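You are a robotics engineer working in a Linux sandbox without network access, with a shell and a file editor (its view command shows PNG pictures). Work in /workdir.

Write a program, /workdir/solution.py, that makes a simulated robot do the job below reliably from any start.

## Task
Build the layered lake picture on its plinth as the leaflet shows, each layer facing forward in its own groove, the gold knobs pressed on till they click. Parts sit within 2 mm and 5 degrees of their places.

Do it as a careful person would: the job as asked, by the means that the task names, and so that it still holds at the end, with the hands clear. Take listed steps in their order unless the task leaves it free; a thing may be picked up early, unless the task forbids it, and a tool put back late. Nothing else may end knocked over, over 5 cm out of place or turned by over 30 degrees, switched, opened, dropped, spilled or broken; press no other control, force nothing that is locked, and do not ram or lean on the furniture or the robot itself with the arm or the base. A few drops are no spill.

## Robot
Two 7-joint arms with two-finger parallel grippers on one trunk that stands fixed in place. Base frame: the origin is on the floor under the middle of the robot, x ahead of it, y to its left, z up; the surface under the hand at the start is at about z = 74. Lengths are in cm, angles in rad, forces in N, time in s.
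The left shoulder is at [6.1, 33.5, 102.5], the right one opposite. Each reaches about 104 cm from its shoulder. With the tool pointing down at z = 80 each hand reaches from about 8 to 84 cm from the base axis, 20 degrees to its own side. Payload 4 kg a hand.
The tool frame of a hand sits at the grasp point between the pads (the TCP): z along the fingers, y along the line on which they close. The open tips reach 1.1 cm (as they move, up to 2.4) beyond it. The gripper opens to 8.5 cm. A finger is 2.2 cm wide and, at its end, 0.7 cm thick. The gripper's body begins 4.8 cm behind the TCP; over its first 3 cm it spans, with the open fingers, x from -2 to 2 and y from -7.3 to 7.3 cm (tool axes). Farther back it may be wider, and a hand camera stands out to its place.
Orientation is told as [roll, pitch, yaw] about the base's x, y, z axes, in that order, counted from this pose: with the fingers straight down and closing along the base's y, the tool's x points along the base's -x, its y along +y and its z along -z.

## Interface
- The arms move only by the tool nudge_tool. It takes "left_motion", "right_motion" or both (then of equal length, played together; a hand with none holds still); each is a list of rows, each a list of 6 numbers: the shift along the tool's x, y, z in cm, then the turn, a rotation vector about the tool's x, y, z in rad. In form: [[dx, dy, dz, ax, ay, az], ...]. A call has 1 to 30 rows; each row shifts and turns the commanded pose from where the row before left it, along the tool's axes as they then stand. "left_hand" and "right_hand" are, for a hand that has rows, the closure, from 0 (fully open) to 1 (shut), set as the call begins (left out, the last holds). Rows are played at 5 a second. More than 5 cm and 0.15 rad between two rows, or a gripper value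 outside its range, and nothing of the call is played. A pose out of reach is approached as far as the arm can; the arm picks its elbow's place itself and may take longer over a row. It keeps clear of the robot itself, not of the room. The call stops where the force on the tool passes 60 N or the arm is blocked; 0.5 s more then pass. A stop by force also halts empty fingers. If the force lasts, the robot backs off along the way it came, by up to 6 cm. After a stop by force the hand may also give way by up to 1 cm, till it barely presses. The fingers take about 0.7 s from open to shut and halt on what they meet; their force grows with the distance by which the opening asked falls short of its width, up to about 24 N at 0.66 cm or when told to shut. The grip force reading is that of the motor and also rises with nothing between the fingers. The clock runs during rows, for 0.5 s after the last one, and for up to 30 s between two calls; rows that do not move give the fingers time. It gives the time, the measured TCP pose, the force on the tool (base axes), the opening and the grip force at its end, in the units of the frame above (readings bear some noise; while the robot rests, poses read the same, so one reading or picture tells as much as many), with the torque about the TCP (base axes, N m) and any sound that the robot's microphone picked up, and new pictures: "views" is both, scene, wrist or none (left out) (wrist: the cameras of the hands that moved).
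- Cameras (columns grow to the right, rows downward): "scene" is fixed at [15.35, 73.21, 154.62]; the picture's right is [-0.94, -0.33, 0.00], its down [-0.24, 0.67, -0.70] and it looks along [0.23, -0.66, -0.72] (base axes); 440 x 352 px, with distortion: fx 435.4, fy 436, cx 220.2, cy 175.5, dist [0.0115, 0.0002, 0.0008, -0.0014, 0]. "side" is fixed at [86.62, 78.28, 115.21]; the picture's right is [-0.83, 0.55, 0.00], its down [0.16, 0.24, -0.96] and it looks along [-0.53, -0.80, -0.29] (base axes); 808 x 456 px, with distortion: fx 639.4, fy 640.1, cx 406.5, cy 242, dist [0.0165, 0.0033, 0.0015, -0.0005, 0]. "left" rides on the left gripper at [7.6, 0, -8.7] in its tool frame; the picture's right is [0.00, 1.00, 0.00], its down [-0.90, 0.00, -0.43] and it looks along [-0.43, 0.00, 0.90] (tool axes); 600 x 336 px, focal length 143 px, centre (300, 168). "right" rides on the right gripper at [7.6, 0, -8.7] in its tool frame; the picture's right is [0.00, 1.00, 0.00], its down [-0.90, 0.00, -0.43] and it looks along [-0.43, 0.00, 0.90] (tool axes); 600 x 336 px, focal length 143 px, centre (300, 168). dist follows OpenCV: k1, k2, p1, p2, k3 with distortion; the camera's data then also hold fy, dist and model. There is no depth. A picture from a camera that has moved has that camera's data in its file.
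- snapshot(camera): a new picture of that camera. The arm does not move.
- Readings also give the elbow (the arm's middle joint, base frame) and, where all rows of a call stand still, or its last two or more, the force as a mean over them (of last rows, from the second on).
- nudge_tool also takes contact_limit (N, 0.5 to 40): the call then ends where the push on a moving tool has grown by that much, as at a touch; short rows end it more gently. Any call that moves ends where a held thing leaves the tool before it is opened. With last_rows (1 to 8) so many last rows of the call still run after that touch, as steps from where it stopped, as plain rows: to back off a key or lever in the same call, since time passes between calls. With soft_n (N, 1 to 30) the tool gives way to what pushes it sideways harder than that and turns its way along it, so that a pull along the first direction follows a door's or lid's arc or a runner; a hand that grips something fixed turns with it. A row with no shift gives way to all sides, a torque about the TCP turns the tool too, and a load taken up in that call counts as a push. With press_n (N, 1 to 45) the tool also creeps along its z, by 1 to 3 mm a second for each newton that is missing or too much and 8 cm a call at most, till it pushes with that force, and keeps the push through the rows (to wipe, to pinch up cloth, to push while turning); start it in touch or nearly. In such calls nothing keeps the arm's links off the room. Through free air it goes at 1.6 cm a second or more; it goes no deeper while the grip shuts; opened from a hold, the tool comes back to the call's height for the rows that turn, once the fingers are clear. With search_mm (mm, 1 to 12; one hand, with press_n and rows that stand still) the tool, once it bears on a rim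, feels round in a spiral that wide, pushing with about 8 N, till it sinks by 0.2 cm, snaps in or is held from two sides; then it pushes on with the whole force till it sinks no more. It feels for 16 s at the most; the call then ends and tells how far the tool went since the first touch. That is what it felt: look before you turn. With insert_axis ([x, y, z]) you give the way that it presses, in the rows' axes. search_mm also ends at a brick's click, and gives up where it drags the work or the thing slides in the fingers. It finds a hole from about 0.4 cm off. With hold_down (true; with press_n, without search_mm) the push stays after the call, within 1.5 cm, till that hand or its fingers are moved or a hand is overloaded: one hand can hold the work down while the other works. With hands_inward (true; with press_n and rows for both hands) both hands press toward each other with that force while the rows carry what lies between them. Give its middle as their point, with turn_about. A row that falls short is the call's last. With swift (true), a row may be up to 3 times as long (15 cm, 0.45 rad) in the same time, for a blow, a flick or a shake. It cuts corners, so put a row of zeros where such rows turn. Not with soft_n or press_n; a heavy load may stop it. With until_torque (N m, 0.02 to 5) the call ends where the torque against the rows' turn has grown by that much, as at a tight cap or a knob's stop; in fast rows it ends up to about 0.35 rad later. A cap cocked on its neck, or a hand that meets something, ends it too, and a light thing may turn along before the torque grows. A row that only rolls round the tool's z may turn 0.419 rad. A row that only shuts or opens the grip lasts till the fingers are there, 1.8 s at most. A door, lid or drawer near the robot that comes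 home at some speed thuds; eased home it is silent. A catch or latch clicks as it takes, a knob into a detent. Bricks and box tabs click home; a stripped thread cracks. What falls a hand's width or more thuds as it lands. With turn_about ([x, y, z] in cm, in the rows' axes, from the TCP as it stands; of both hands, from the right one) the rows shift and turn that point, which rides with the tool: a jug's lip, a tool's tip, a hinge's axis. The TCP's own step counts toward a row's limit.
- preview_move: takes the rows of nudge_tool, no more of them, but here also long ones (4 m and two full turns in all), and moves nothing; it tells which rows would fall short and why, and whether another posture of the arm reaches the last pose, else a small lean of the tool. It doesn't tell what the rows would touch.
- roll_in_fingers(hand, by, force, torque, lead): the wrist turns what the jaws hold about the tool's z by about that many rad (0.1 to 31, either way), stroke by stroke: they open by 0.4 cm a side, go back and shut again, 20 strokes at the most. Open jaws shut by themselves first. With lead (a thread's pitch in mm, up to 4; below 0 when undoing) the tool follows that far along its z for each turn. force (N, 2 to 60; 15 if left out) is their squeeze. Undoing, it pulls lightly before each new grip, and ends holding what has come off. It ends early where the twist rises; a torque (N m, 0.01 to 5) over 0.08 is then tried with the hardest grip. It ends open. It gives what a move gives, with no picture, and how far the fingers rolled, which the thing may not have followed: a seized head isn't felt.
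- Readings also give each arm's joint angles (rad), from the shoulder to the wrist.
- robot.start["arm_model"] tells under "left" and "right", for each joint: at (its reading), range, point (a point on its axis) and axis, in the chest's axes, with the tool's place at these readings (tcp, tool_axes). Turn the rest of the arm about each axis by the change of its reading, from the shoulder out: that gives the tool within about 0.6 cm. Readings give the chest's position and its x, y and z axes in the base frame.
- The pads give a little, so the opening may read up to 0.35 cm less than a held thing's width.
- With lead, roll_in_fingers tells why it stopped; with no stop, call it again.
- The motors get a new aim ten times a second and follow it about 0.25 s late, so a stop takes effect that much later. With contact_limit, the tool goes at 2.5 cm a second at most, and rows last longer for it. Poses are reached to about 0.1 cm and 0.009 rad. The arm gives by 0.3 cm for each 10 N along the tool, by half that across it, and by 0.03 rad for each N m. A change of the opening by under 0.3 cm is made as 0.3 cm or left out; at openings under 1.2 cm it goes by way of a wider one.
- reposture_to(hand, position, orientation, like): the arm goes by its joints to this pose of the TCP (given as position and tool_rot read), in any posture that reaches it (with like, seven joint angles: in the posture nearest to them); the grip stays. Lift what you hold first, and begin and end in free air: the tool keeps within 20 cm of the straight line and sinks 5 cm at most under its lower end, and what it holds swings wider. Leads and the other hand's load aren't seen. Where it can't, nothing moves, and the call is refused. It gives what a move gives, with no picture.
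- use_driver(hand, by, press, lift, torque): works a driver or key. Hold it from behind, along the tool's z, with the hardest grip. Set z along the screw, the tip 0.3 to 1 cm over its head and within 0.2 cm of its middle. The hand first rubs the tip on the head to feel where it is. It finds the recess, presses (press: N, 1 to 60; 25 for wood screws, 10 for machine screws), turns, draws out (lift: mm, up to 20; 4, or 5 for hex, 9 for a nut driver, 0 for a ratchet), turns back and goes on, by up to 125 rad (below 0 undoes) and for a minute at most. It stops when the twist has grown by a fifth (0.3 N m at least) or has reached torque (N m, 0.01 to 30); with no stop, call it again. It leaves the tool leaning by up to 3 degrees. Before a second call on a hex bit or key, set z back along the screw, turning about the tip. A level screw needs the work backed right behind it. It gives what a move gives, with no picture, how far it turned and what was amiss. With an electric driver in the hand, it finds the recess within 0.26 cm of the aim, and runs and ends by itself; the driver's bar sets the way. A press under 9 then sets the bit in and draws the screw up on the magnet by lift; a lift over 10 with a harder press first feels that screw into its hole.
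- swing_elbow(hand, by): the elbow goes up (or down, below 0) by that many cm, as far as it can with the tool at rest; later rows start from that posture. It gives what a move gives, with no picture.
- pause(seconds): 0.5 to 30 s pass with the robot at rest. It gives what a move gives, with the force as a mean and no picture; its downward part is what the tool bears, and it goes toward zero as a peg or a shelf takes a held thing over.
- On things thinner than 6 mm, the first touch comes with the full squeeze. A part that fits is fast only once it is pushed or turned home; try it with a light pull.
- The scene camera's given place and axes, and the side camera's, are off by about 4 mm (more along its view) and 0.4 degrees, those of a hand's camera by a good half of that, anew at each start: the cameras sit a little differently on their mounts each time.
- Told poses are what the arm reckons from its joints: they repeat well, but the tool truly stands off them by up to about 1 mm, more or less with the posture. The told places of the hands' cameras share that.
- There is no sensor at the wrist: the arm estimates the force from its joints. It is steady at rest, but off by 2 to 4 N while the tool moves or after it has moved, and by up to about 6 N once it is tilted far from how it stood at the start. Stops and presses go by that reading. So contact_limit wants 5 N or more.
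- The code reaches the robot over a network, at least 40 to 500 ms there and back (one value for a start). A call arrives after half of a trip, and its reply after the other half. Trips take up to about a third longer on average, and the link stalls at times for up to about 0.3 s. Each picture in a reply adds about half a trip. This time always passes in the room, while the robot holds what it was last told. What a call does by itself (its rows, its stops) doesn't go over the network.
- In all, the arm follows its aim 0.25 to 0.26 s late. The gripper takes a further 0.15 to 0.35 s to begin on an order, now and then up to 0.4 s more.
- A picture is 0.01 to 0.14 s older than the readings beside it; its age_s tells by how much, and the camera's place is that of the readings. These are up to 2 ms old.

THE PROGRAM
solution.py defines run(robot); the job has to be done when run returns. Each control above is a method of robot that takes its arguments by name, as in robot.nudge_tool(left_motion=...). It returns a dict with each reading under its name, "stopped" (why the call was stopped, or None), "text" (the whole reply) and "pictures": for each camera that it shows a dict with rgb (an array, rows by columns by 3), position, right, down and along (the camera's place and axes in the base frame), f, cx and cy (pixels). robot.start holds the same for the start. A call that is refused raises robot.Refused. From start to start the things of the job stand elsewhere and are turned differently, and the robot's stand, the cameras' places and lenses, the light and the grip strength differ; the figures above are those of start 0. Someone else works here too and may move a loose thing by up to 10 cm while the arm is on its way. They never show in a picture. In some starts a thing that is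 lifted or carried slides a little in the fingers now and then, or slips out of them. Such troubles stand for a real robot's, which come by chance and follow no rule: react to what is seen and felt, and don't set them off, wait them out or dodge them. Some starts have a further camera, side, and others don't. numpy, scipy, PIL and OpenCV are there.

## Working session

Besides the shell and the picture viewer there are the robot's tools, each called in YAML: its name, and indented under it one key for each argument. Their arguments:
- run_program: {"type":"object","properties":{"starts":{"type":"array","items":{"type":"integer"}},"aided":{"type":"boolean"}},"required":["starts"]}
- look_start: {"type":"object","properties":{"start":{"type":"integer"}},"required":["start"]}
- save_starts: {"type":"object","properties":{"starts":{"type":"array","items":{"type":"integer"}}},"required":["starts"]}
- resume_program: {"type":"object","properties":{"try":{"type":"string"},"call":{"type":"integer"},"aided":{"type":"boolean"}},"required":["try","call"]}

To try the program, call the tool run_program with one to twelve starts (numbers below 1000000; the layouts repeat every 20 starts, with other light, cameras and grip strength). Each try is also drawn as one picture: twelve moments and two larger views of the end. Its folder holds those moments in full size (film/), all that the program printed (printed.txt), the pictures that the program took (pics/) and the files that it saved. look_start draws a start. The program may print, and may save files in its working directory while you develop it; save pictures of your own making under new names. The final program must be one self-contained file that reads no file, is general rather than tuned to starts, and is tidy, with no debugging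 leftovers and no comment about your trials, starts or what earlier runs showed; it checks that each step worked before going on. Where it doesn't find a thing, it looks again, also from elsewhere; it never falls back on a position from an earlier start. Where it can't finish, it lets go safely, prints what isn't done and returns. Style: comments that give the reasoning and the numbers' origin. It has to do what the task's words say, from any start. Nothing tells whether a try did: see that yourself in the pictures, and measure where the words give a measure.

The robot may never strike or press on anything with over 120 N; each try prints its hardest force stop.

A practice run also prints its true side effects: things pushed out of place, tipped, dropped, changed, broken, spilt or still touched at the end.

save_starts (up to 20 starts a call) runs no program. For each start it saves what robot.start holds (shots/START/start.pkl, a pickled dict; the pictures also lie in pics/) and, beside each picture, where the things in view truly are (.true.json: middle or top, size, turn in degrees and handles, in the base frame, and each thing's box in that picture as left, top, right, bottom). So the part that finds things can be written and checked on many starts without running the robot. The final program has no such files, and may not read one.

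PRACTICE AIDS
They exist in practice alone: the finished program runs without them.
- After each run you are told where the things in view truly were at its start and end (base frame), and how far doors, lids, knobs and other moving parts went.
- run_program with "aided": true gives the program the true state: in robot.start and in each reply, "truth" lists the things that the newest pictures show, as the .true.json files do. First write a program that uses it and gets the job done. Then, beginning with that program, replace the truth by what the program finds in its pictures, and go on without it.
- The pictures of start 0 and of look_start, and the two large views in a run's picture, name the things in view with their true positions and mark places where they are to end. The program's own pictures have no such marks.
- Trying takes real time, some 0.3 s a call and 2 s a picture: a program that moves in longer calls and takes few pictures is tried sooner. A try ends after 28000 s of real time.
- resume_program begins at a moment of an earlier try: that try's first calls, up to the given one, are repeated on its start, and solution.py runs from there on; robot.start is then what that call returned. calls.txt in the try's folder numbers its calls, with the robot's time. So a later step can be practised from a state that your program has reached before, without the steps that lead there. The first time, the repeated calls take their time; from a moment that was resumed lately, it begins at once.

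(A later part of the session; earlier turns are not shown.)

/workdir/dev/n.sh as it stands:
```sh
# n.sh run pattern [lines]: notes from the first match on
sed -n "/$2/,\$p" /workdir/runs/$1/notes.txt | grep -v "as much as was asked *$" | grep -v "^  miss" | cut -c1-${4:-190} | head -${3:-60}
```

run_program:
  starts: [514,515,518,524,526,527,528,529,530,531,532,533]
  aided: true

```text
start 514: the program ran to its end; ended at 645 s after 397 calls; force stops 0; side effects: none; picture: runs/048_start514/film.png
truly, at the start (base frame, cm): picture plinth middle [50.0, 1.8, 75.2], turned 177.0 degrees; grooved frame side middle [61.5, -16.2, 81.5], turned -90.0 degrees; grooved frame side middle [61.5, -23.2, 81.5], turned -90.0 degrees; window mount middle [46.4, 27.3, 79.6], turned -82.0 degrees; reeds layer middle [53.9, 28.3, 79.6], turned -82.0 degrees; boat layer middle [61.4, 29.3, 79.6], turned -82.0 degrees; lake layer middle [42.6, 26.8, 79.6], turned -82.0 degrees; pines layer middle [65.2, 29.8, 79.6], turned -82.0 degrees; mountain layer middle [50.1, 27.8, 79.6], turned -82.0 degrees; sky layer middle [57.7, 28.8, 79.6], turned -82.0 degrees; open top plate middle [54.0, -31.3, 75.9], turned 0.0 degrees; pegged paper rose middle [52.9, -10.3, 75.3], turned 143.0 degrees; pegged paper rose middle [41.3, -27.0, 76.1], turned 56.0 degrees; gold knob middle [41.8, -10.0, 75.0], turned -159.0 degrees; gold knob middle [54.9, -21.0, 75.8], turned 40.0 degrees; picture layer board middle [53.9, 28.3, 75.0], turned -82.0 degrees
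truly, at the end (base frame, cm): picture plinth middle [50.0, 1.7, 75.2], turned 177.0 degrees; grooved frame side middle [43.3, 0.7, 81.5], turned -3.0 degrees; grooved frame side middle [56.6, 0.0, 81.5], turned 177.0 degrees; window mount middle [50.1, 2.7, 81.2], turned 177.0 degrees; reeds layer middle [50.0, 1.9, 81.2], turned 177.0 degrees; boat layer middle [50.0, 1.1, 81.2], turned 177.0 degrees; lake layer middle [50.0, 0.4, 81.2], turned 177.0 degrees; pines layer middle [49.9, -0.5, 81.2], turned 177.0 degrees; mountain layer middle [49.9, -1.3, 81.2], turned 177.0 degrees; sky layer middle [49.8, -2.0, 81.2], turned 177.0 degrees; open top plate middle [50.0, 0.4, 86.5], turned -3.0 degrees; pegged paper rose middle [54.2, 5.1, 76.4], turned -77.0 degrees; pegged paper rose middle [46.2, 5.5, 76.4], turned 72.0 degrees; gold knob middle [56.9, 0.0, 87.9], turned -164.0 degrees; gold knob middle [43.0, 0.7, 87.9], turned 73.0 degrees; cardboard base middle [51.4, -44.4, 74.5], turned 95.0 degrees
The lake picture is built.

start 515: the program ran to its end; ended at 572 s after 323 calls; force stops 0; side effects: none; picture: runs/048_start515/film.png
truly, at the start (base frame, cm): picture plinth middle [38.6, 9.6, 75.2], turned 9.0 degrees; grooved frame side middle [46.5, -11.3, 81.5], turned -90.0 degrees; grooved frame side middle [46.5, -18.3, 81.5], turned -90.0 degrees; window mount middle [30.8, 32.2, 79.6], turned -94.0 degrees; reeds layer middle [38.4, 31.7, 79.6], turned -94.0 degrees; boat layer middle [46.0, 31.1, 79.6], turned -94.0 degrees; lake layer middle [27.0, 32.5, 79.6], turned -94.0 degrees; pines layer middle [49.8, 30.9, 79.6], turned -94.0 degrees; mountain layer middle [34.6, 32.0, 79.6], turned -94.0 degrees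; sky layer middle [42.2, 31.4, 79.6], turned -94.0 degrees; open top plate middle [39.0, -26.3, 75.9], turned 0.0 degrees; pegged paper rose middle [38.9, -4.8, 74.8], turned -22.0 degrees; pegged paper rose middle [47.1, -1.3, 75.3], turned -146.0 degrees; gold knob middle [22.6, -10.1, 74.9], turned 88.0 degrees; gold knob middle [28.5, -8.1, 75.8], turned -158.0 degrees; picture frame board middle [39.0, -18.5, 75.2], turned -90.0 degrees
truly, at the end (base frame, cm): picture plinth middle [38.2, 9.5, 75.2], turned 11.0 degrees; grooved frame side middle [44.5, 12.2, 81.5], turned -169.0 degrees; grooved frame side middle [31.4, 9.6, 81.5], turned 11.0 degrees; window mount middle [30.8, 32.2, 79.6], turned -94.0 degrees; reeds layer middle [38.4, 31.7, 79.6], turned -94.0 degrees; boat layer middle [46.0, 31.1, 79.6], turned -94.0 degrees; lake layer middle [27.0, 32.5, 79.6], turned -94.0 degrees; pines layer middle [49.8, 30.9, 79.6], turned -94.0 degrees; mountain layer middle [34.6, 32.0, 79.6], turned -94.0 degrees; sky layer middle [40.0, 6.7, 76.5], turned 101.0 degrees; open top plate middle [39.0, -26.3, 75.9], turned 0.0 degrees; pegged paper rose middle [38.9, -4.8, 74.8], turned -22.0 degrees; pegged paper rose middle [47.1, -1.3, 75.3], turned -146.0 degrees; gold knob middle [22.6, -10.1, 74.9], turned 88.0 degrees; gold knob middle [28.5, -8.1, 75.8], turned -158.0 degrees; cardboard base middle [39.3, -39.4, 74.5], turned 92.0 degrees
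Trying again: the sky layer isn't in its grooves.
Trying again: the sky layer can't be gripped as it lies.
Trying again: the sky layer can't be gripped as it lies.
Trying again: the sky layer can't be gripped as it lies.
Trying again: the sky layer can't be gripped as it lies.
Trying again: the sky layer can't be gripped as it lies.
Trying again: the sky layer can't be gripped as it lies.
Trying again: the sky layer can't be gripped as it lies.
Trying again: the sky layer can't be gripped as it lies.
Trying again: the sky layer can't be gripped as it lies.
Trying again: the sky layer can't be gripped as it lies.
Trying again: the sky layer can't be gripped as it lies.
Stopped: the sky layer can't be gripped as it lies. Not done: the sky layer, the mountain layer, the pines layer, the lake layer, the boat layer, the reeds layer, the window mount, the top plate, the left knob, the right knob, the green rose, the pink rose.

start 518: the program ran to its end; ended at 732 s after 398 calls; force stops 0; side effects: none; picture: runs/048_start518/film.png
truly, at the start (base frame, cm): picture plinth middle [48.6, -1.0, 75.2], turned 13.0 degrees; grooved frame side middle [56.5, -21.3, 81.5], turned -90.0 degrees; grooved frame side middle [56.5, -28.3, 81.5], turned -90.0 degrees; window mount middle [41.9, 21.4, 79.6], turned -86.0 degrees; reeds layer middle [49.5, 21.9, 79.6], turned -86.0 degrees; boat layer middle [57.0, 22.4, 79.6], turned -86.0 degrees; lake layer middle [38.1, 21.1, 79.6], turned -86.0 degrees; pines layer middle [60.8, 22.6, 79.6], turned -86.0 degrees; mountain layer middle [45.7, 21.6, 79.6], turned -86.0 degrees; sky layer middle [53.2, 22.1, 79.6], turned -86.0 degrees; open top plate middle [49.0, -36.3, 75.9], turned 0.0 degrees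; pegged paper rose middle [47.2, -12.1, 75.3], turned -15.0 degrees; pegged paper rose middle [35.8, -35.2, 76.1], turned 10.0 degrees; gold knob middle [34.1, -26.8, 75.0], turned -112.0 degrees; gold knob middle [48.4, -27.7, 75.8], turned 93.0 degrees; picture frame board middle [49.0, -28.5, 75.2], turned -90.0 degrees
truly, at the end (base frame, cm): picture plinth middle [48.7, -1.0, 75.2], turned 13.0 degrees; grooved frame side middle [54.9, 1.9, 81.5], turned -167.0 degrees; grooved frame side middle [41.8, -1.2, 81.5], turned 13.0 degrees; window mount middle [49.0, -2.0, 81.2], turned 13.0 degrees; reeds layer middle [48.8, -1.2, 81.2], turned 13.0 degrees; boat layer middle [48.6, -0.4, 81.2], turned 13.0 degrees; lake layer middle [48.4, 0.4, 81.2], turned 13.0 degrees; pines layer middle [48.2, 1.1, 81.2], turned 13.0 degrees; mountain layer middle [48.0, 1.9, 81.2], turned 13.0 degrees; sky layer middle [47.9, 2.7, 81.2], turned 13.0 degrees; open top plate middle [48.3, 0.4, 86.5], turned 14.0 degrees; pegged paper rose middle [45.6, -5.4, 76.4], turned -151.0 degrees; pegged paper rose middle [53.4, -3.6, 76.4], turned 40.0 degrees; gold knob middle [55.1, 2.0, 87.9], turned -79.0 degrees; gold knob middle [41.6, -1.2, 87.9], turned 124.0 degrees; cardboard base middle [48.8, -48.3, 74.5], turned 92.0 degrees
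The lake picture is built.

start 524: the program ran to its end; ended at 805 s after 409 calls; force stops 0; side effects: none; picture: runs/048_start524/film.png
truly, at the start (base frame, cm): picture plinth middle [42.7, -3.2, 75.2], turned 119.0 degrees; grooved frame side middle [46.5, -22.0, 81.5], turned -91.0 degrees; grooved frame side middle [46.4, -29.0, 81.5], turned -91.0 degrees; window mount middle [31.4, 23.5, 79.6], turned -90.0 degrees; reeds layer middle [39.0, 23.5, 79.6], turned -90.0 degrees; boat layer middle [46.6, 23.5, 79.6], turned -90.0 degrees; lake layer middle [27.6, 23.5, 79.6], turned -90.0 degrees; pines layer middle [50.4, 23.5, 79.6], turned -90.0 degrees; mountain layer middle [35.2, 23.5, 79.6], turned -90.0 degrees; sky layer middle [42.8, 23.5, 79.6], turned -90.0 degrees; open top plate middle [38.8, -36.9, 75.9], turned -1.0 degrees; pegged paper rose middle [30.1, -19.9, 76.4], turned -35.0 degrees; pegged paper rose middle [40.1, -23.4, 76.1], turned 178.0 degrees; gold knob middle [26.5, -30.8, 75.8], turned 90.0 degrees; gold knob middle [29.0, -10.8, 75.0], turned 160.0 degrees; lake picture leaflet middle [67.5, -10.8, 87.3], turned -82.0 degrees
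truly, at the end (base frame, cm): picture plinth middle [42.7, -3.1, 75.2], turned 119.0 degrees; grooved frame side middle [38.3, 2.1, 81.5], turned -61.0 degrees; grooved frame side middle [44.8, -9.7, 81.5], turned 119.0 degrees; window mount middle [43.6, -2.6, 81.2], turned 119.0 degrees; reeds layer middle [42.9, -3.0, 81.2], turned 119.0 degrees; boat layer middle [42.2, -3.4, 81.2], turned 119.0 degrees; lake layer middle [41.5, -3.8, 81.2], turned 119.0 degrees; pines layer middle [40.8, -4.2, 81.2], turned 119.0 degrees; mountain layer middle [40.1, -4.6, 81.2], turned 119.0 degrees; sky layer middle [39.4, -4.9, 81.2], turned 119.0 degrees; open top plate middle [41.6, -3.8, 86.5], turned 119.0 degrees; pegged paper rose middle [47.8, -4.9, 76.4], turned -59.0 degrees; pegged paper rose middle [43.9, 2.1, 76.4], turned 160.0 degrees; gold knob middle [38.1, 2.3, 87.9], turned 123.0 degrees; gold knob middle [44.9, -9.9, 87.9], turned 152.0 degrees; cardboard base middle [38.4, -49.3, 74.5], turned 91.0 degrees
Trying again: out of the right hand's reach.
The lake picture is built.

start 526: the program ran to its end; ended at 860 s after 475 calls; force stops 0; side effects: none; picture: runs/048_start526/film.png
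truly, at the start (base frame, cm): picture plinth middle [55.6, 3.3, 75.2], turned 14.0 degrees; grooved frame side middle [60.3, -16.6, 81.5], turned -91.0 degrees; grooved frame side middle [60.1, -23.6, 81.5], turned -91.0 degrees; window mount middle [44.2, 26.6, 79.6], turned -93.0 degrees; reeds layer middle [51.8, 26.3, 79.6], turned -93.0 degrees; boat layer middle [59.4, 25.9, 79.6], turned -93.0 degrees; lake layer middle [40.4, 26.8, 79.6], turned -93.0 degrees; pines layer middle [63.2, 25.7, 79.6], turned -93.0 degrees; mountain layer middle [48.0, 26.4, 79.6], turned -93.0 degrees; sky layer middle [55.6, 26.1, 79.6], turned -93.0 degrees; open top plate middle [52.4, -31.4, 75.9], turned -1.0 degrees; pegged paper rose middle [49.5, -9.8, 74.8], turned 55.0 degrees; pegged paper rose middle [39.1, -25.8, 76.1], turned 37.0 degrees; gold knob middle [56.9, -9.7, 74.9], turned 174.0 degrees; gold knob middle [44.3, -9.8, 74.9], turned -2.0 degrees; picture layer board middle [51.8, 26.3, 75.0], turned -93.0 degrees
truly, at the end (base frame, cm): picture plinth middle [55.5, 3.3, 75.2], turned 14.0 degrees; grooved frame side middle [61.7, 6.3, 81.5], turned -166.0 degrees; grooved frame side middle [48.7, 3.1, 81.5], turned 14.0 degrees; window mount middle [55.9, 2.3, 81.2], turned 14.0 degrees; reeds layer middle [55.7, 3.1, 81.2], turned 14.0 degrees; boat layer middle [55.5, 3.9, 81.2], turned 14.0 degrees; lake layer middle [55.3, 4.7, 81.2], turned 14.0 degrees; pines layer middle [55.1, 5.4, 81.2], turned 14.0 degrees; mountain layer middle [54.9, 6.3, 81.2], turned 14.0 degrees; sky layer middle [54.7, 7.0, 81.2], turned 14.0 degrees; open top plate middle [55.2, 4.6, 86.5], turned 14.0 degrees; pegged paper rose middle [52.5, -1.2, 76.4], turned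 62.0 degrees; pegged paper rose middle [60.3, 0.8, 76.4], turned 119.0 degrees; gold knob middle [48.5, 3.0, 87.9], turned -63.0 degrees; gold knob middle [62.0, 6.3, 87.9], turned 62.0 degrees; cardboard base middle [52.7, -44.3, 74.5], turned 88.0 degrees
Trying again: the fingers met something on their way.
The lake picture is built.

start 527: the program ran to its end; ended at 677 s after 387 calls; force stops 0; side effects: none; picture: runs/048_start527/film.png
truly, at the start (base frame, cm): picture plinth middle [42.9, -12.8, 75.2], turned 57.0 degrees; grooved frame side middle [51.9, -31.2, 81.5], turned -89.0 degrees; grooved frame side middle [52.0, -38.2, 81.5], turned -89.0 degrees; window mount middle [36.4, 13.5, 79.6], turned -90.0 degrees; reeds layer middle [44.0, 13.5, 79.6], turned -90.0 degrees; boat layer middle [51.6, 13.5, 79.6], turned -90.0 degrees; lake layer middle [32.6, 13.5, 79.6], turned -90.0 degrees; pines layer middle [55.4, 13.5, 79.6], turned -90.0 degrees; mountain layer middle [40.2, 13.5, 79.6], turned -90.0 degrees; sky layer middle [47.8, 13.5, 79.6], turned -90.0 degrees; open top plate middle [44.7, -46.4, 75.9], turned 1.0 degrees; pegged paper rose middle [35.3, -36.0, 76.1], turned -10.0 degrees; pegged paper rose middle [59.0, -21.7, 75.3], turned 18.0 degrees; gold knob middle [32.6, -44.8, 75.8], turned 143.0 degrees; gold knob middle [45.6, -26.6, 75.8], turned 178.0 degrees; lake picture leaflet middle [75.5, -13.5, 87.3], turned -91.0 degrees
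truly, at the end (base frame, cm): picture plinth middle [42.9, -12.7, 75.2], turned 57.0 degrees; grooved frame side middle [45.4, -6.3, 81.5], turned -123.0 degrees; grooved frame side middle [38.1, -17.6, 81.5], turned 57.0 degrees; window mount middle [43.8, -13.3, 81.2], turned 57.0 degrees; reeds layer middle [43.1, -12.9, 81.2], turned 57.0 degrees; boat layer middle [42.4, -12.4, 81.2], turned 57.0 degrees; lake layer middle [41.8, -12.0, 81.2], turned 57.0 degrees; pines layer middle [41.1, -11.5, 81.2], turned 57.0 degrees; mountain layer middle [40.4, -11.1, 81.2], turned 57.0 degrees; sky layer middle [39.8, -10.7, 81.2], turned 57.0 degrees; open top plate middle [41.8, -11.9, 86.5], turned 57.0 degrees; pegged paper rose middle [43.7, -18.0, 76.4], turned 40.0 degrees; pegged paper rose middle [48.1, -11.4, 76.4], turned 56.0 degrees; gold knob middle [45.6, -6.1, 87.9], turned -161.0 degrees; gold knob middle [38.0, -17.8, 87.9], turned -161.0 degrees; cardboard base middle [43.5, -59.5, 74.5], turned 93.0 degrees
The lake picture is built.

start 528: the program ran to its end; ended at 1153 s after 636 calls; force stops 0; side effects: none; picture: runs/048_start528/film.png
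truly, at the start (base frame, cm): picture plinth middle [52.0, -2.4, 75.2], turned -83.0 degrees; grooved frame side middle [56.5, -21.3, 81.5], turned -90.0 degrees; grooved frame side middle [56.5, -28.3, 81.5], turned -90.0 degrees; window mount middle [39.2, 23.5, 79.6], turned -88.0 degrees; reeds layer middle [46.8, 23.8, 79.6], turned -88.0 degrees; boat layer middle [54.4, 24.0, 79.6], turned -88.0 degrees; lake layer middle [35.4, 23.4, 79.6], turned -88.0 degrees; pines layer middle [58.2, 24.1, 79.6], turned -88.0 degrees; mountain layer middle [43.0, 23.6, 79.6], turned -88.0 degrees; sky layer middle [50.6, 23.9, 79.6], turned -88.0 degrees; open top plate middle [49.0, -36.3, 75.9], turned 0.0 degrees; pegged paper rose middle [47.8, -25.7, 76.1], turned 95.0 degrees; pegged paper rose middle [34.1, -21.6, 75.3], turned -17.0 degrees; gold knob middle [38.0, -10.4, 75.0], turned 126.0 degrees; gold knob middle [36.0, -35.5, 75.8], turned 106.0 degrees; picture layer board middle [46.8, 23.8, 75.0], turned -88.0 degrees
truly, at the end (base frame, cm): picture plinth middle [52.1, -2.4, 75.2], turned -83.0 degrees; grooved frame side middle [52.7, 4.4, 81.5], turned -83.0 degrees; grooved frame side middle [54.3, -8.9, 81.5], turned 97.0 degrees; window mount middle [51.1, -2.5, 81.2], turned -84.0 degrees; reeds layer middle [51.9, -2.4, 81.2], turned -84.0 degrees; boat layer middle [52.7, -2.3, 81.2], turned -84.0 degrees; lake layer middle [53.5, -2.2, 81.2], turned -84.0 degrees; pines layer middle [54.3, -2.1, 81.2], turned -84.0 degrees; mountain layer middle [55.1, -2.0, 81.2], turned -84.0 degrees; sky layer middle [55.9, -1.9, 81.2], turned -84.0 degrees; open top plate middle [53.5, -2.3, 86.5], turned 96.0 degrees; pegged paper rose middle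 [48.1, 1.2, 76.4], turned 142.0 degrees; pegged paper rose middle [49.1, -6.8, 76.4], turned 47.0 degrees; gold knob middle [52.7, 4.7, 87.9], turned 120.0 degrees; gold knob middle [54.3, -9.2, 87.9], turned 128.0 degrees; cardboard base middle [46.1, -48.2, 74.5], turned 88.0 degrees
Trying again: the top plate doesn't go on the pins.
Trying again: the knob doesn't go on its pin.
The lake picture is built.

start 529: the program ran to its end; ended at 835 s after 475 calls; force stops 0; side effects: none; picture: runs/048_start529/film.png
truly, at the start (base frame, cm): picture plinth middle [36.1, -9.3, 75.2], turned 95.0 degrees; grooved frame side middle [51.5, -26.3, 81.5], turned -90.0 degrees; grooved frame side middle [51.5, -33.3, 81.5], turned -90.0 degrees; window mount middle [37.3, 17.3, 79.6], turned -97.0 degrees; reeds layer middle [44.9, 16.3, 79.6], turned -97.0 degrees; boat layer middle [52.4, 15.4, 79.6], turned -97.0 degrees; lake layer middle [33.5, 17.7, 79.6], turned -97.0 degrees; pines layer middle [56.2, 14.9, 79.6], turned -97.0 degrees; mountain layer middle [41.1, 16.8, 79.6], turned -97.0 degrees; sky layer middle [48.6, 15.9, 79.6], turned -97.0 degrees; open top plate middle [44.0, -41.3, 75.9], turned 0.0 degrees; pegged paper rose middle [29.7, -36.4, 75.3], turned 45.0 degrees; pegged paper rose middle [31.0, -24.0, 76.1], turned -117.0 degrees; gold knob middle [37.5, -21.5, 75.8], turned 27.0 degrees; gold knob middle [44.5, -30.4, 75.8], turned 97.0 degrees; picture layer board middle [44.9, 16.3, 75.0], turned -97.0 degrees
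truly, at the end (base frame, cm): picture plinth middle [36.0, -9.3, 75.2], turned 94.0 degrees; grooved frame side middle [34.1, -2.7, 81.5], turned -86.0 degrees; grooved frame side middle [35.0, -16.1, 81.5], turned 94.0 degrees; window mount middle [37.0, -9.2, 81.2], turned 94.0 degrees; reeds layer middle [36.2, -9.3, 81.2], turned 94.0 degrees; boat layer middle [35.4, -9.3, 81.2], turned 94.0 degrees; lake layer middle [34.6, -9.4, 81.2], turned 94.0 degrees; pines layer middle [33.8, -9.5, 81.2], turned 94.0 degrees; mountain layer middle [33.0, -9.5, 81.2], turned 94.0 degrees; sky layer middle [32.2, -9.5, 81.2], turned 94.0 degrees; open top plate middle [34.6, -9.4, 86.5], turned 94.0 degrees; pegged paper rose middle [39.8, -13.0, 76.4], turned 110.0 degrees; pegged paper rose middle [39.3, -5.0, 76.4], turned 49.0 degrees; gold knob middle [35.1, -16.3, 87.9], turned 86.0 degrees; gold knob middle [34.1, -2.5, 87.9], turned 137.0 degrees; cardboard base middle [41.1, -53.6, 74.5], turned 90.0 degrees
Trying again: the part slipped out of the left hand.
Trying again: the fingers closed to 1.52 cm, not 1.15.
The lake picture is built.

start 530: the program ran to its end; ended at 1006 s after 532 calls; force stops 0; side effects: none; picture: runs/048_start530/film.png
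truly, at the start (base frame, cm): picture plinth middle [35.7, -5.6, 75.2], turned 179.0 degrees; grooved frame side middle [46.5, -21.3, 81.5], turned -90.0 degrees; grooved frame side middle [46.5, -28.3, 81.5], turned -90.0 degrees; window mount middle [30.4, 19.9, 79.6], turned -92.0 degrees; reeds layer middle [38.0, 19.6, 79.6], turned -92.0 degrees; boat layer middle [45.6, 19.3, 79.6], turned -92.0 degrees; lake layer middle [26.6, 20.1, 79.6], turned -92.0 degrees; pines layer middle [49.4, 19.1, 79.6], turned -92.0 degrees; mountain layer middle [34.2, 19.8, 79.6], turned -92.0 degrees; sky layer middle [41.8, 19.4, 79.6], turned -92.0 degrees; open top plate middle [39.0, -36.3, 75.9], turned 0.0 degrees; pegged paper rose middle [36.7, -18.5, 75.6], turned -39.0 degrees; pegged paper rose middle [29.5, -22.9, 76.1], turned -134.0 degrees; gold knob middle [26.9, -31.1, 75.8], turned -34.0 degrees; gold knob middle [40.5, -16.1, 75.8], turned 152.0 degrees; picture layer board middle [38.0, 19.6, 75.0], turned -92.0 degrees
truly, at the end (base frame, cm): picture plinth middle [35.7, -5.6, 75.2], turned 179.0 degrees; grooved frame side middle [29.0, -6.8, 81.5], turned -1.0 degrees; grooved frame side middle [42.4, -7.2, 81.5], turned 178.0 degrees; window mount middle [35.8, -4.6, 81.2], turned 179.0 degrees; reeds layer middle [35.7, -5.4, 81.2], turned 179.0 degrees; boat layer middle [35.7, -6.2, 81.2], turned 179.0 degrees; lake layer middle [35.7, -7.0, 81.2], turned 179.0 degrees; pines layer middle [35.7, -7.8, 81.2], turned 179.0 degrees; mountain layer middle [35.7, -8.6, 81.2], turned 179.0 degrees; sky layer middle [35.6, -9.4, 81.2], turned 179.0 degrees; open top plate middle [35.7, -7.0, 86.5], turned -1.0 degrees; pegged paper rose middle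 [39.8, -2.2, 76.4], turned 165.0 degrees; pegged paper rose middle [31.8, -2.0, 76.4], turned 24.0 degrees; gold knob middle [28.7, -6.8, 87.9], turned 20.0 degrees; gold knob middle [42.6, -7.2, 87.9], turned 168.0 degrees; cardboard base middle [36.2, -49.2, 74.5], turned 92.0 degrees
Trying again: the pink rose isn't in its hole.
Trying again: the fingers closed to 1.94 cm, not 2.20.
Trying again: the pink rose can't be gripped as it lies.
Trying again: the pink rose isn't in its hole.
The lake picture is built.

start 531: the program ran to its end; ended at 763 s after 442 calls; force stops 0; side effects: none; picture: runs/048_start531/film.png
truly, at the start (base frame, cm): picture plinth middle [37.0, -11.4, 75.2], turned 6.0 degrees; grooved frame side middle [46.7, -32.0, 81.5], turned -92.0 degrees; grooved frame side middle [46.5, -39.0, 81.5], turned -92.0 degrees; window mount middle [30.3, 12.7, 79.6], turned -99.0 degrees; reeds layer middle [37.9, 11.6, 79.6], turned -99.0 degrees; boat layer middle [45.4, 10.4, 79.6], turned -99.0 degrees; lake layer middle [26.6, 13.3, 79.6], turned -99.0 degrees; pines layer middle [49.1, 9.8, 79.6], turned -99.0 degrees; mountain layer middle [34.1, 12.1, 79.6], turned -99.0 degrees; sky layer middle [41.6, 11.0, 79.6], turned -99.0 degrees; open top plate middle [38.7, -46.8, 75.9], turned -2.0 degrees; pegged paper rose middle [33.3, -39.9, 76.1], turned 63.0 degrees; pegged paper rose middle [26.9, -43.5, 76.1], turned -1.0 degrees; gold knob middle [39.9, -24.2, 75.0], turned -47.0 degrees; gold knob middle [26.1, -32.2, 75.8], turned 148.0 degrees; picture layer board middle [37.9, 11.6, 75.0], turned -99.0 degrees
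truly, at the end (base frame, cm): picture plinth middle [37.1, -11.4, 75.2], turned 6.0 degrees; grooved frame side middle [43.6, -9.4, 81.5], turned -174.0 degrees; grooved frame side middle [30.3, -10.7, 81.5], turned 6.0 degrees; window mount middle [37.2, -12.4, 81.2], turned 6.0 degrees; reeds layer middle [37.1, -11.6, 81.2], turned 6.0 degrees; boat layer middle [37.0, -10.8, 81.2], turned 6.0 degrees; lake layer middle [36.9, -10.0, 81.2], turned 6.0 degrees; pines layer middle [36.9, -9.2, 81.2], turned 6.0 degrees; mountain layer middle [36.8, -8.4, 81.2], turned 6.0 degrees; sky layer middle [36.7, -7.6, 81.2], turned 6.0 degrees; open top plate middle [36.9, -10.1, 86.5], turned 6.0 degrees; pegged paper rose middle [33.4, -15.4, 76.4], turned 82.0 degrees; pegged paper rose middle [41.4, -14.6, 76.4], turned 21.0 degrees; gold knob middle [30.0, -10.7, 87.9], turned -24.0 degrees; gold knob middle [43.8, -9.3, 87.9], turned 171.0 degrees; cardboard base middle [39.0, -58.9, 74.5], turned 90.0 degrees
Trying again: the part slipped out of the left hand.
The lake picture is built.

start 532: the program ran to its end; ended at 726 s after 389 calls; force stops 0; side effects: none; picture: runs/048_start532/film.png
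truly, at the start (base frame, cm): picture plinth middle [45.9, 1.4, 75.2], turned 180.0 degrees; grooved frame side middle [51.5, -16.3, 81.5], turned -90.0 degrees; grooved frame side middle [51.5, -23.3, 81.5], turned -90.0 degrees; window mount middle [37.5, 27.1, 79.6], turned -81.0 degrees; reeds layer middle [45.0, 28.2, 79.6], turned -81.0 degrees; boat layer middle [52.5, 29.3, 79.6], turned -81.0 degrees; lake layer middle [33.7, 26.5, 79.6], turned -81.0 degrees; pines layer middle [56.3, 29.9, 79.6], turned -81.0 degrees; mountain layer middle [41.2, 27.6, 79.6], turned -81.0 degrees; sky layer middle [48.8, 28.8, 79.6], turned -81.0 degrees; open top plate middle [44.0, -31.3, 75.9], turned 0.0 degrees; pegged paper rose middle [29.3, -21.7, 75.3], turned -107.0 degrees; pegged paper rose middle [32.2, -28.1, 76.1], turned 135.0 degrees; gold knob middle [33.9, -21.3, 75.8], turned -101.0 degrees; gold knob middle [48.5, -8.6, 75.0], turned -104.0 degrees; picture layer board middle [45.0, 28.2, 75.0], turned -81.0 degrees
truly, at the end (base frame, cm): picture plinth middle [45.9, 1.4, 75.2], turned 180.0 degrees; grooved frame side middle [52.6, 0.0, 81.5], turned 179.0 degrees; grooved frame side middle [39.3, 0.1, 81.5], turned 0.0 degrees; window mount middle [46.0, 2.5, 81.2], turned 180.0 degrees; reeds layer middle [46.0, 1.6, 81.2], turned 180.0 degrees; boat layer middle [45.9, 0.8, 81.2], turned 180.0 degrees; lake layer middle [45.9, 0.0, 81.2], turned 180.0 degrees; pines layer middle [45.9, -0.7, 81.2], turned 180.0 degrees; mountain layer middle [45.9, -1.5, 81.2], turned 180.0 degrees; sky layer middle [45.9, -2.4, 81.2], turned 180.0 degrees; open top plate middle [46.0, 0.1, 86.5], turned 0.0 degrees; pegged paper rose middle [29.3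, -21.7, 75.3], turned -107.0 degrees; pegged paper rose middle [32.2, -28.1, 76.1], turned 135.0 degrees; gold knob middle [33.9, -21.3, 75.8], turned -101.0 degrees; gold knob middle [48.5, -8.6, 75.0], turned -104.0 degrees; cardboard base middle [43.4, -43.9, 74.5], turned 91.0 degrees
Trying again: the gold knob isn't where it was.
Trying again: the gold knob isn't where it was.
Trying again: the gold knob isn't where it was.
Trying again: the gold knob isn't where it was.
Trying again: the gold knob isn't where it was.
Trying again: the gold knob isn't where it was.
Trying again: the gold knob isn't where it was.
Trying again: the gold knob isn't where it was.
Trying again: the gold knob isn't where it was.
Trying again: the gold knob isn't where it was.
Trying again: the gold knob isn't where it was.
Trying again: the gold knob isn't where it was.
Stopped: the gold knob isn't where it was. Not done: the left knob, the right knob, the green rose, the pink rose.

start 533: the program ran to its end; ended at 865 s after 484 calls; force stops 0; side effects: none; picture: runs/048_start533/film.png
truly, at the start (base frame, cm): picture plinth middle [43.8, 8.6, 75.2], turned -26.0 degrees; grooved frame side middle [46.9, -10.5, 81.5], turned -86.0 degrees; grooved frame side middle [47.3, -17.5, 81.5], turned -86.0 degrees; window mount middle [31.4, 33.5, 79.6], turned -90.0 degrees; reeds layer middle [39.0, 33.5, 79.6], turned -90.0 degrees; boat layer middle [46.6, 33.5, 79.6], turned -90.0 degrees; lake layer middle [27.6, 33.5, 79.6], turned -90.0 degrees; pines layer middle [50.4, 33.5, 79.6], turned -90.0 degrees; mountain layer middle [35.2, 33.5, 79.6], turned -90.0 degrees; sky layer middle [42.8, 33.5, 79.6], turned -90.0 degrees; open top plate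 middle [40.4, -26.0, 75.9], turned 4.0 degrees; pegged paper rose middle [24.6, -17.7, 74.8], turned -106.0 degrees; pegged paper rose middle [41.0, -19.3, 76.1], turned -12.0 degrees; gold knob middle [31.6, -16.5, 75.8], turned 115.0 degrees; gold knob middle [22.9, -6.1, 74.9], turned 84.0 degrees; picture layer board middle [39.0, 33.5, 75.0], turned -90.0 degrees
truly, at the end (base frame, cm): picture plinth middle [43.8, 8.6, 75.2], turned -26.0 degrees; grooved frame side middle [38.4, 12.9, 81.5], turned -26.0 degrees; grooved frame side middle [50.4, 6.9, 81.5], turned 154.0 degrees; window mount middle [43.4, 7.7, 81.2], turned -26.0 degrees; reeds layer middle [43.7, 8.5, 81.2], turned -26.0 degrees; boat layer middle [44.1, 9.2, 81.2], turned -26.0 degrees; lake layer middle [44.4, 9.9, 81.2], turned -26.0 degrees; pines layer middle [44.7, 10.6, 81.2], turned -26.0 degrees; mountain layer middle [45.1, 11.4, 81.2], turned -26.0 degrees; sky layer middle [45.5, 12.0, 81.2], turned -26.0 degrees; open top plate middle [44.4, 9.9, 86.5], turned 154.0 degrees; pegged paper rose middle [38.6, 7.2, 76.4], turned 108.0 degrees; pegged paper rose middle [45.8, 3.6, 76.4], turned -42.0 degrees; gold knob middle [38.2, 13.0, 87.9], turned 142.0 degrees; gold knob middle [50.7, 6.8, 87.9], turned -75.0 degrees; cardboard base middle [38.0, -39.4, 74.5], turned 95.0 degrees
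The lake picture is built.
```

```bash
cd /workdir; sh dev/n.sh 048_start515 "." 400 150 | sed -n '/set_layer/,$p' | head -48; echo; sh dev/n.sh 048_start532 "." 900 170 | sed -n '/set_knob/,$p' | head -24; echo; for s in 514 518 524 526 527 528 529 530 531 533; do sh dev/n.sh 048_start$s "seated?" 20 120; done
```

```text
== set_layer ['sky layer'] left 60 t99
cal left [-0.03  0.1   0.15] [-0.04 -0.08 -0.05] [0.11 0.19 0.  ] 513 535
  board [38.5 31.8 74.8] 177.0 0.6731635332107544
rack [38.5 31.8 74.8] -94.5 0.52543044090271 [4 2 6 0 5 3 1] [0.1  0.11 0.12 0.16 0.35 0.14 0.09]
sky layer 21 [-0.   -0.06 -0.06] [ 0.  -0.   0.1] [0.02 0.03] 38 38 
  gripped 0.29 22 N [-0.08 -0.06 -0.03]
  ~true in hand 22 sky layer [0.19 0.09 4.44] tilt 0
  ~true in hand 23 sky layer [0.03 0.11 4.43] tilt 0
  plinth 23 [-0.06 -0.   -0.02] -0.17 [0.01 0.02] 131 144
  swing 23 11.0
  give 0.00 0.00 False
  give 0.01 0.00 False
  give 0.06 0.06 False
  give 1.98 0.06 True
  blocked [0.46 0.   5.2 ]
  ~true in hand 24 sky layer [-1.15  0.09  3.84] tilt 41
  plinth 24 [-0.14  0.12  0.06] 0.69 [0.01 0.02] 126 131
  swing 24 0.6
  give 0.00 0.00 False
  give 0.01 -0.11 False
  give 0.03 -0.11 False
  give 2.05 0.00 True
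  blocked [ 0.03 -0.04  5.08]
  ~true in hand 25 sky layer [-1.51  0.08  3.4 ] tilt 43
  plinth 25 [-0.13  0.03 -0.  ] 0.12 [0.01 0.02] 138 145
  swing 25 -1.6
  give 0.00 0.00 False
  give -0.01 -0.06 False
  give 0.03 -0.06 False
  give 0.28 0.23 False
  felt 3.22
  felt -0.90
!! set_layer the sky layer isn't in its grooves 113 
== set_layer ['sky layer'] left 115 t193
  plinth 27 [-0.05  0.02 -0.02] 0.61 [0.01 0.01] 153 199
  home? -0.84
  sought sky layer 4 [40.04  6.81 76.42] tilt 85 cost 0.08
  sought sky layer 4 [40.1   6.77 76.52] tilt 90 cost 0.07
  found 35 [40.04  6.79 76.57] tilt 90 yaw -79 356 440
  plan cost inf FAIL
!! set_layer the sky layer can't be gripped as it lies 140 
== set_layer ['sky layer'] left 142 t259
  sought sky layer 4 [40.14  6.82 76.4 ] tilt 89 cost 0.08
  sought sky layer 4 [40.1   6.86 76.58] tilt 89 cost 0.07
  found 44 [40.03  6.8  76.58] tilt 90 yaw -79 349 440
  plan cost inf FAIL
!! set_layer the sky layer can't be gripped as it lies 158 
== set_layer ['sky layer'] left 160 t292

== set_knob [-1] right 241 t405
  small gold knob 58 [48.6  -8.59 75.34] [0. 0. 1.] cost 0.81 lead 0.44
  way None [52.9   0.04 86.9 ] lean 15 pick 15 put 15 True [0.4  0.   1.77]
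  before grip [-0.06 -0.51 -0.43]
!! set_knob the gold knob isn't where it was 251 
== set_knob [-1] right 253 t429
  small gold knob 64 [48.6  -8.61 75.33] [0. 0. 1.] cost 0.80 lead 0.47
  way None [52.9   0.04 86.9 ] lean 15 pick 15 put 15 True [0.4  0.   1.77]
  before grip [-0.11 -0.51 -0.43]
!! set_knob the gold knob isn't where it was 263 
== set_knob [-1] right 265 t455
  small gold knob 70 [48.57 -8.59 75.31] [0. 0. 1.] cost 0.77 lead 0.48
  way None [52.9   0.04 86.9 ] lean 15 pick 15 put 15 True [0.4  0.   1.77]
  before grip [-0.07 -0.51 -0.43]
!! set_knob the gold knob isn't where it was 275 
== set_knob [-1] right 277 t482
  small gold knob 76 [48.57 -8.6  75.45] [0. 0. 1.] cost 0.84 lead 0.46
  way None [52.9   0.04 86.9 ] lean 15 pick 15 put 15 True [0.4  0.   1.77]
  before grip [-0.08 -0.53 -0.44]
!! set_knob the gold knob isn't where it was 287 
== set_knob [-1] right 289 t509
   before swing [ 1.03  0.68  1.1   1.7  -0.91  1.25 -1.25]
   #290 t512 swing r {'hand': 'right', 'by': 30} [48.61 -8.58 92.64] F [ 2.2 -2.4  2.1] w 3.08 right hand out of reach, approached as far as the arm can: row 1 [ 0.61  0.
  small gold knob 82 [48.59 -8.59 75.32] [0. 0. 1.] cost 0.76 lead 0.56

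  seated? (array([-0.18,  0.13, -0.22]), np.float64(0.0)) 0.09 True
== set_rose ['pink rose', -1] right 358 t573
  small pink rose 81 [ 53.04 -10.5   74.98] [0. 0. 1.] cost 1.20 lead 0.61
  way None [54.3   4.97 75.65] lean 15 pick 15 put 15 True [-0.4   0.    1.61]
  before grip [-0.09 -0.1  -0.03]
  gripped 2.23 15 N [-0.02  0.01 -0.01]
  ~true in hand 83 pegged paper rose [-0.42 -0.01  2.41] tilt 0
  ~true in hand 84 pegged paper rose [-0.27 -0.06  2.35] tilt 0
  plinth 84 [-0.06 -0.05 -0.12] 0.25 [0.01 0.01] 85 95
  front 84 [ 0.   -0.02 -0.08] 0.010675205169892541 [0.02 0.01] 85 94
  rim 0.11
  fed [0. 0. 0.] [-0.01  0.04  0.69] 0.72 0.81
  rose top 0.05
  small pink rose 86 [54.32  4.85 75.82] [0. 0. 1.] cost 1.73 lead 0.21
  small pink rose 88 [54.37  4.86 75.93] [0. 0. 1.] cost 1.81 lead 0.46
  seated? (array([ 0.02, -0.19, -0.22]), np.float64(0.0)) 0.05 False
  seated? (array([ 0.09, -0.  , -0.24]), np.float64(0.0)) 0.04 False
== set_rose ['pink rose', -1] right 338 t597
  small pink rose 78 [ 47.25 -12.21  75.27] [ 0. -0. -1.] cost 0.64 lead 3.45
  way right [ 40.46 -25.96  76.55] lean 135 pick 45 put 45 True [-0.8   0.    2.06]
  before grip [0.07 0.15 0.01]
   before swing [-0.72  1.45 -1.37  1.79  0.8   0.83  1.07]
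   #347 t632 swing r {'hand': 'right', 'by': 30} [ 47.38 -12.98  80.08] F [-1.8 -0.2 -0.4] w 3.36 right hand out of reac
  gripped 2.28 20 N [ 0.02 -0.02 -0.05]
  ~true in hand 80 pegged paper rose [-0.27 -0.01  1.65] tilt 180
  small pink rose 83 [ 41.44 -26.84  75.92] [ 0.71 -0.71  0.  ] cost 0.51 lead 2.39
  way None [45.57 -5.4  75.65] lean 45 pick 45 put 45 False [0.   0.   2.21]
  before grip [-0.01 -0.05 -0.05]
  gripped 2.16 14 N [-0.02  0.   -0.05]
  ~true in hand 85 pegged paper rose [-0.64 -0.02  2.93] tilt 90
  ~true in hand 86 pegged paper rose [-0.68 -0.03  2.84] tilt 1
  plinth 86 [ 0.1   0.28 -0.04] -0.50 [0.01 0.01] 101 167
  front 86 [-0.03 -0.04  0.  ] 0.518112412730431 [0.02 0.03] 55 74
  rim 0.13
   #383 t707 nudge r {'press_n': 9, 'insert_axis': [-0.7054089918603248, -0.0014176000625547025, 0.7087990862103752], 's
  search [ 0.09 -0.15  0.15] 1.28 0.83
  seated? (array([ 0.04,  0.04, -0.34]), np.float64(0.0)) -0.03 False
== set_rose ['pink rose', -1] right 370 t726
  small pink rose 86 [ 30.21 -19.77  76.24] [0. 0. 1.] cost 1.78 lead 0.29
  small pink rose 89 [ 30.23 -19.78  76.24] [0. 0. 1.] cost 1.51 lead 0.75
  way None [47.65 -5.05 75.65] lean 15 pick 15 put 15 True [-0.4   0.    1.61]
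  before grip [-0.09 -0.11  0.13]
  gripped 2.32 12 N [ 0.02  0.01 -0.03]
  ~true in hand 91 pegged paper rose [-0.4  -0.12  2.06] tilt 4
  ~true in hand 92 pegged paper rose [-0.47 -0.07  2.12] tilt 3
  plinth 92 [-0.01 -0.16 -0.08] 0.09 [0.02 0.03] 58 64
  front 92 [-0.02 -0.03 -0.04] 0.0032793272300994107 [0.02 0.02] 73 83
  rim -0.26
  fed [0. 0. 0.] [0.13 0.12 0.68] 0.36 0.44
  rose top 0.01
  not pink rose [47.84 -4.98 76.96] 1 False
  seated? None 0.01 False
  seated? (array([ 0.05,  0.01, -0.29]), np.float64(0.0)) 0.06 False
== set_rose ['pink rose', -1] right 438 t784
  small pink rose 113 [ 49.46 -10.07  74.63] [0.09 0.88 0.47] cost 0.63 lead 1.43
  way None [52.46 -1.27 75.65] lean 45 pick 22 put 45 True [-0.4   0.    2.21]
  before grip [-0.06 -0.06 -0.  ]
  gripped 2.32 16 N [ 0.   -0.    0.01]
  ~true in hand 115 pegged paper rose [-0.16 -0.08  2.72] tilt 62
  ~true in hand 116 pegged paper rose [-0.01 -0.05  2.83] tilt 1
  plinth 116 [-0.01  0.33 -0.07] 0.22 [0.02 0.03] 100 109
  front 116 [-0.01 -0.05 -0.04] 0.013916471444744472 [0.02 0.03] 93 98
  rim 0.01
   #461 t834 nudge r {'press_n': 9, 'insert_axis': [0.7082385430506253, -0.007765548647243159, 0.7059304940231264], 'sea
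  search [ 0.15 -0.05  0.54] 0.77 0.71
  rose top 0.14
  small pink rose 118 [52.54 -1.33 76.29] [0. 0. 1.] cost 1.41 lead 0.53
  seated? (array([ 0.14, -0.31, -0.26]), np.float64(0.0)) 0.14 True
  seated? (array([ 0.11, -0.08, -0.23]), np.float64(0.0)) 0.11 False
== set_rose ['pink rose', -1] right 346 t598
  small pink rose 82 [ 35.44 -36.08  75.97] [0. 0. 1.] cost 1.26 lead 1.36
  way None [ 43.76 -17.94  75.65] lean 22 pick 22 put 22 True [0.   0.   1.61]
  before grip [-0.02  0.06  0.07]
  gripped 2.23 16 N [-0.02 -0.03  0.01]
  ~true in hand 84 pegged paper rose [0.21 0.15 2.32] tilt 0
  ~true in hand 85 pegged paper rose [0.19 0.06 2.35] tilt 0
  plinth 85 [ 0.   -0.07 -0.07] -0.01 [0.02 0.02] 76 84
  front 85 [-0.   -0.02 -0.05] -0.005603174521731989 [0.02 0.02] 78 92
  rim 0.03
  fed [0. 0. 0.] [ 0.07 -0.04  0.51] 0.82 0.73
  rose top 0.03
  small pink rose 87 [ 43.93 -18.01  76.36] [0. 0. 1.] cost 1.55 lead 0.24
  small pink rose 89 [ 43.92 -17.99  76.36] [0. 0. 1.] cost 1.87 lead 0.03
  seated? (array([ 0.09, -0.01,  0.01]), np.float64(0.0)) 0.03 False
  seated? (array([-0.01,  0.06, -0.23]), np.float64(0.0)) 0.03 False
== set_rose ['pink rose', -1] right 600 t1077
  small pink rose 92 [ 47.79 -25.69  76.04] [0. 0. 1.] cost 1.44 lead 1.34
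  way None [48.23  1.08 75.65] lean 22 pick 22 put 22 True [0.   0.   1.61]
  before grip [ 0.01  0.03 -0.01]
  gripped 2.26 17 N [ 0.01 -0.02 -0.  ]
  ~true in hand 94 pegged paper rose [0.27 0.01 2.35] tilt 1
  ~true in hand 95 pegged paper rose [0.27 0.05 2.25] tilt 1
  plinth 95 [-0.06 -0.01 -0.08] 0.04 [0.02 0.02] 75 82
  front 95 [-0.   -0.02 -0.06] 0.005438045506181876 [0.02 0.02] 78 90
  rim -0.01
   #624 t1126 nudge r {'press_n': 9, 'insert_axis': [0.37833783786008185, 0.0018513339385030775, 0.9256657350285828], 's
  search [-0.04 -0.    0.42] 0.87 0.69
  rose top 0.02
  small pink rose 97 [48.09  1.15 76.38] [0. 0. 1.] cost 1.46 lead 0.46
  seated? (array([-0.11,  0.01,  0.04]), np.float64(0.0)) 0.02 True
  seated? (array([ 0.27,  0.08, -0.25]), np.float64(0.0)) 0.10 True
== set_rose ['pink rose', -1] right 437 t769
  small pink rose 112 [ 29.62 -36.51  75.11] [0. 0. 1.] cost 1.11 lead 0.87
  way None [ 39.55 -13.12  75.65] lean 22 pick 23 put 22 True [0.   0.   1.61]
  before grip [0.03 0.05 0.02]
  gripped 2.29 12 N [ 0.01 -0.05 -0.02]
  ~true in hand 114 pegged paper rose [ 0.23 -0.07  2.37] tilt 0
  ~true in hand 115 pegged paper rose [ 0.4  -0.08  2.37] tilt 5
  plinth 115 [-0.02 -0.13 -0.06] -0.12 [0.02 0.02] 74 81
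  front 115 [ 0.   -0.01 -0.05] 0.01872780381878989 [0.02 0.02] 76 89
  rim 0.10
  fed [0. 0. 0.] [ 0.15 -0.01  0.58] 0.82 0.80
  rose top 0.07
  small pink rose 117 [ 39.93 -12.61  76.99] [-0.27 -0.84  0.47] cost 1.57 lead 0.08
  small pink rose 119 [ 39.73 -13.04  76.19] [0. 0. 1.] cost 1.86 lead 0.17
  seated? (array([ 0.05,  0.09, -0.26]), np.float64(0.0)) 0.07 False
  seated? (array([ 0.04,  0.06, -0.26]), np.float64(0.0)) 0.00 False
== set_rose ['pink rose', -1] right 339 t560
  small pink rose 78 [ 36.7  -18.45  75.48] [0.48 0.74 0.47] cost 0.85 lead 1.21
  way right [ 38.2  -29.28  75.12] lean 60 pick 2 put 2 True [0.   0.   1.31]
  before grip [-0.12  0.04 -0.02]
   before swing [ 1.25  0.8   1.19  2.16 -0.95  0.91 -1.62]
   #348 t611 swing r {'hand': 'right', 'by': 30} [ 37.22 -17.94  80.78] F [ 0.6 -0.3 -0.4] w 3.34 right hand out of reac
   #353 t617 nudge r {} [ 37.18 -17.91  77.28] F [1.  1.2 0. ] w 3.08 stopped in row 2 (right hand): the held thing left
  gripped 2.13 11 N [-0.05 -0.02  0.  ]
  ~true in hand 80 pegged paper rose [ 0.66 -0.1   1.77] tilt 62
  small pink rose 83 [ 38.18 -28.16  75.56] [-0.05  0.88  0.47] cost 0.59 lead 1.80
  way None [39.78 -2.12 75.65] lean 38 pick 24 put 37 True [0.   0.   1.76]
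  before grip [ 0.02 -0.05 -0.01]
  gripped 2.13 20 N [-0.    0.03  0.01]
  ~true in hand 85 pegged paper rose [ 0.55 -0.03  2.48] tilt 62
  ~true in hand 86 pegged paper rose [0.48 0.06 2.41] tilt 2
  plinth 86 [-0.01  0.07 -0.07] -0.08 [0.02 0.03] 84 100
  front 86 [ 0.   -0.03 -0.05] 0.003090344381244984 [0.02 0.02] 92 98
  rim 0.16
  fed [0. 0. 0.] [-0.02  0.04  0.64] 0.82 0.86
  seated? (array([-0.07, -0.02, -0.31]), np.float64(0.0)) -0.03 True
== set_rose ['pink rose', -1] right 404 t692
  small pink rose 94 [ 33.43 -39.82  76.05] [0. 0. 1.] cost 1.40 lead 1.26
  way None [ 33.46 -15.24  75.65] lean 22 pick 22 put 23 True [0.   0.   1.61]
  before grip [0.02 0.02 0.02]
  gripped 2.28 15 N [-0.03 -0.01 -0.01]
  ~true in hand 96 pegged paper rose [ 0.45 -0.02  2.25] tilt 1
  ~true in hand 97 pegged paper rose [0.46 0.05 2.29] tilt 1
  plinth 97 [-0.01  0.09 -0.05] -0.26 [0.02 0.02] 65 69
  front 97 [-0.01 -0.02 -0.04] 0.055412636070116573 [0.02 0.02] 80 88
  rim 0.03
  fed [0. 0. 0.] [-0.02 -0.06  0.57] 0.76 0.73
  rose top 0.04
  small pink rose 99 [ 33.4  -15.2   76.31] [0. 0. 1.] cost 1.25 lead 0.29
  small pink rose 101 [ 33.38 -15.2   76.3 ] [0. 0. 1.] cost 1.14 lead 0.45
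  seated? (array([-0.04, -0.04, -0.26]), np.float64(0.0)) 0.04 False
  seated? (array([ 0.04, -0.23, -0.24]), np.float64(0.0)) 0.17 True
== set_rose ['pink rose', -1] right 428 t732
  small pink rose 91 [ 24.67 -17.94  74.72] [-0.88 -0.09  0.47] cost 0.57 lead 1.90
  way right [ 41.49 -15.59  75.12] lean 68 pick 6 put 6 False [0.   0.   1.46]
  before grip [-0.04 -0.12 -0.02]
   before swing [-0.2   0.87 -1.28  2.4   1.1   0.88  1.35]
   #438 t784 swing r {'hand': 'right', 'by': 30} [ 24.03 -17.92  80.08] F [-1.  -2.  -1.3] w 3.4 right hand out of reach
  gripped 2.23 14 N [-0.03 -0.05  0.05]
  ~true in hand 93 pegged paper rose [-0.54  0.17  1.81] tilt 62
  small pink rose 96 [ 40.69 -14.68  75.47] [-0.66  0.59  0.47] cost 0.68 lead 1.38
  way None [38.69  7.28 75.65] lean 22 pick 40 put 22 False [0.   0.   1.91]
  before grip [-0.06  0.01 -0.09]
  gripped 2.23 14 N [0.04 0.   0.01]
  ~true in hand 98 pegged paper rose [-0.15  0.02  2.56] tilt 63
  ~true in hand 99 pegged paper rose [-0.37 -0.06  2.68] tilt 1
  plinth 99 [-0.01 -0.11  0.  ] 0.05 [0.01 0.01] 110 124
  front 99 [-0.02 -0.02 -0.03] 0.10474767182949467 [0.01 0.01] 81 85
  rim 0.12
  fed [0. 0. 0.] [-0.03 -0.05  0.63] 0.79 0.82
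  rose top 0.14
```

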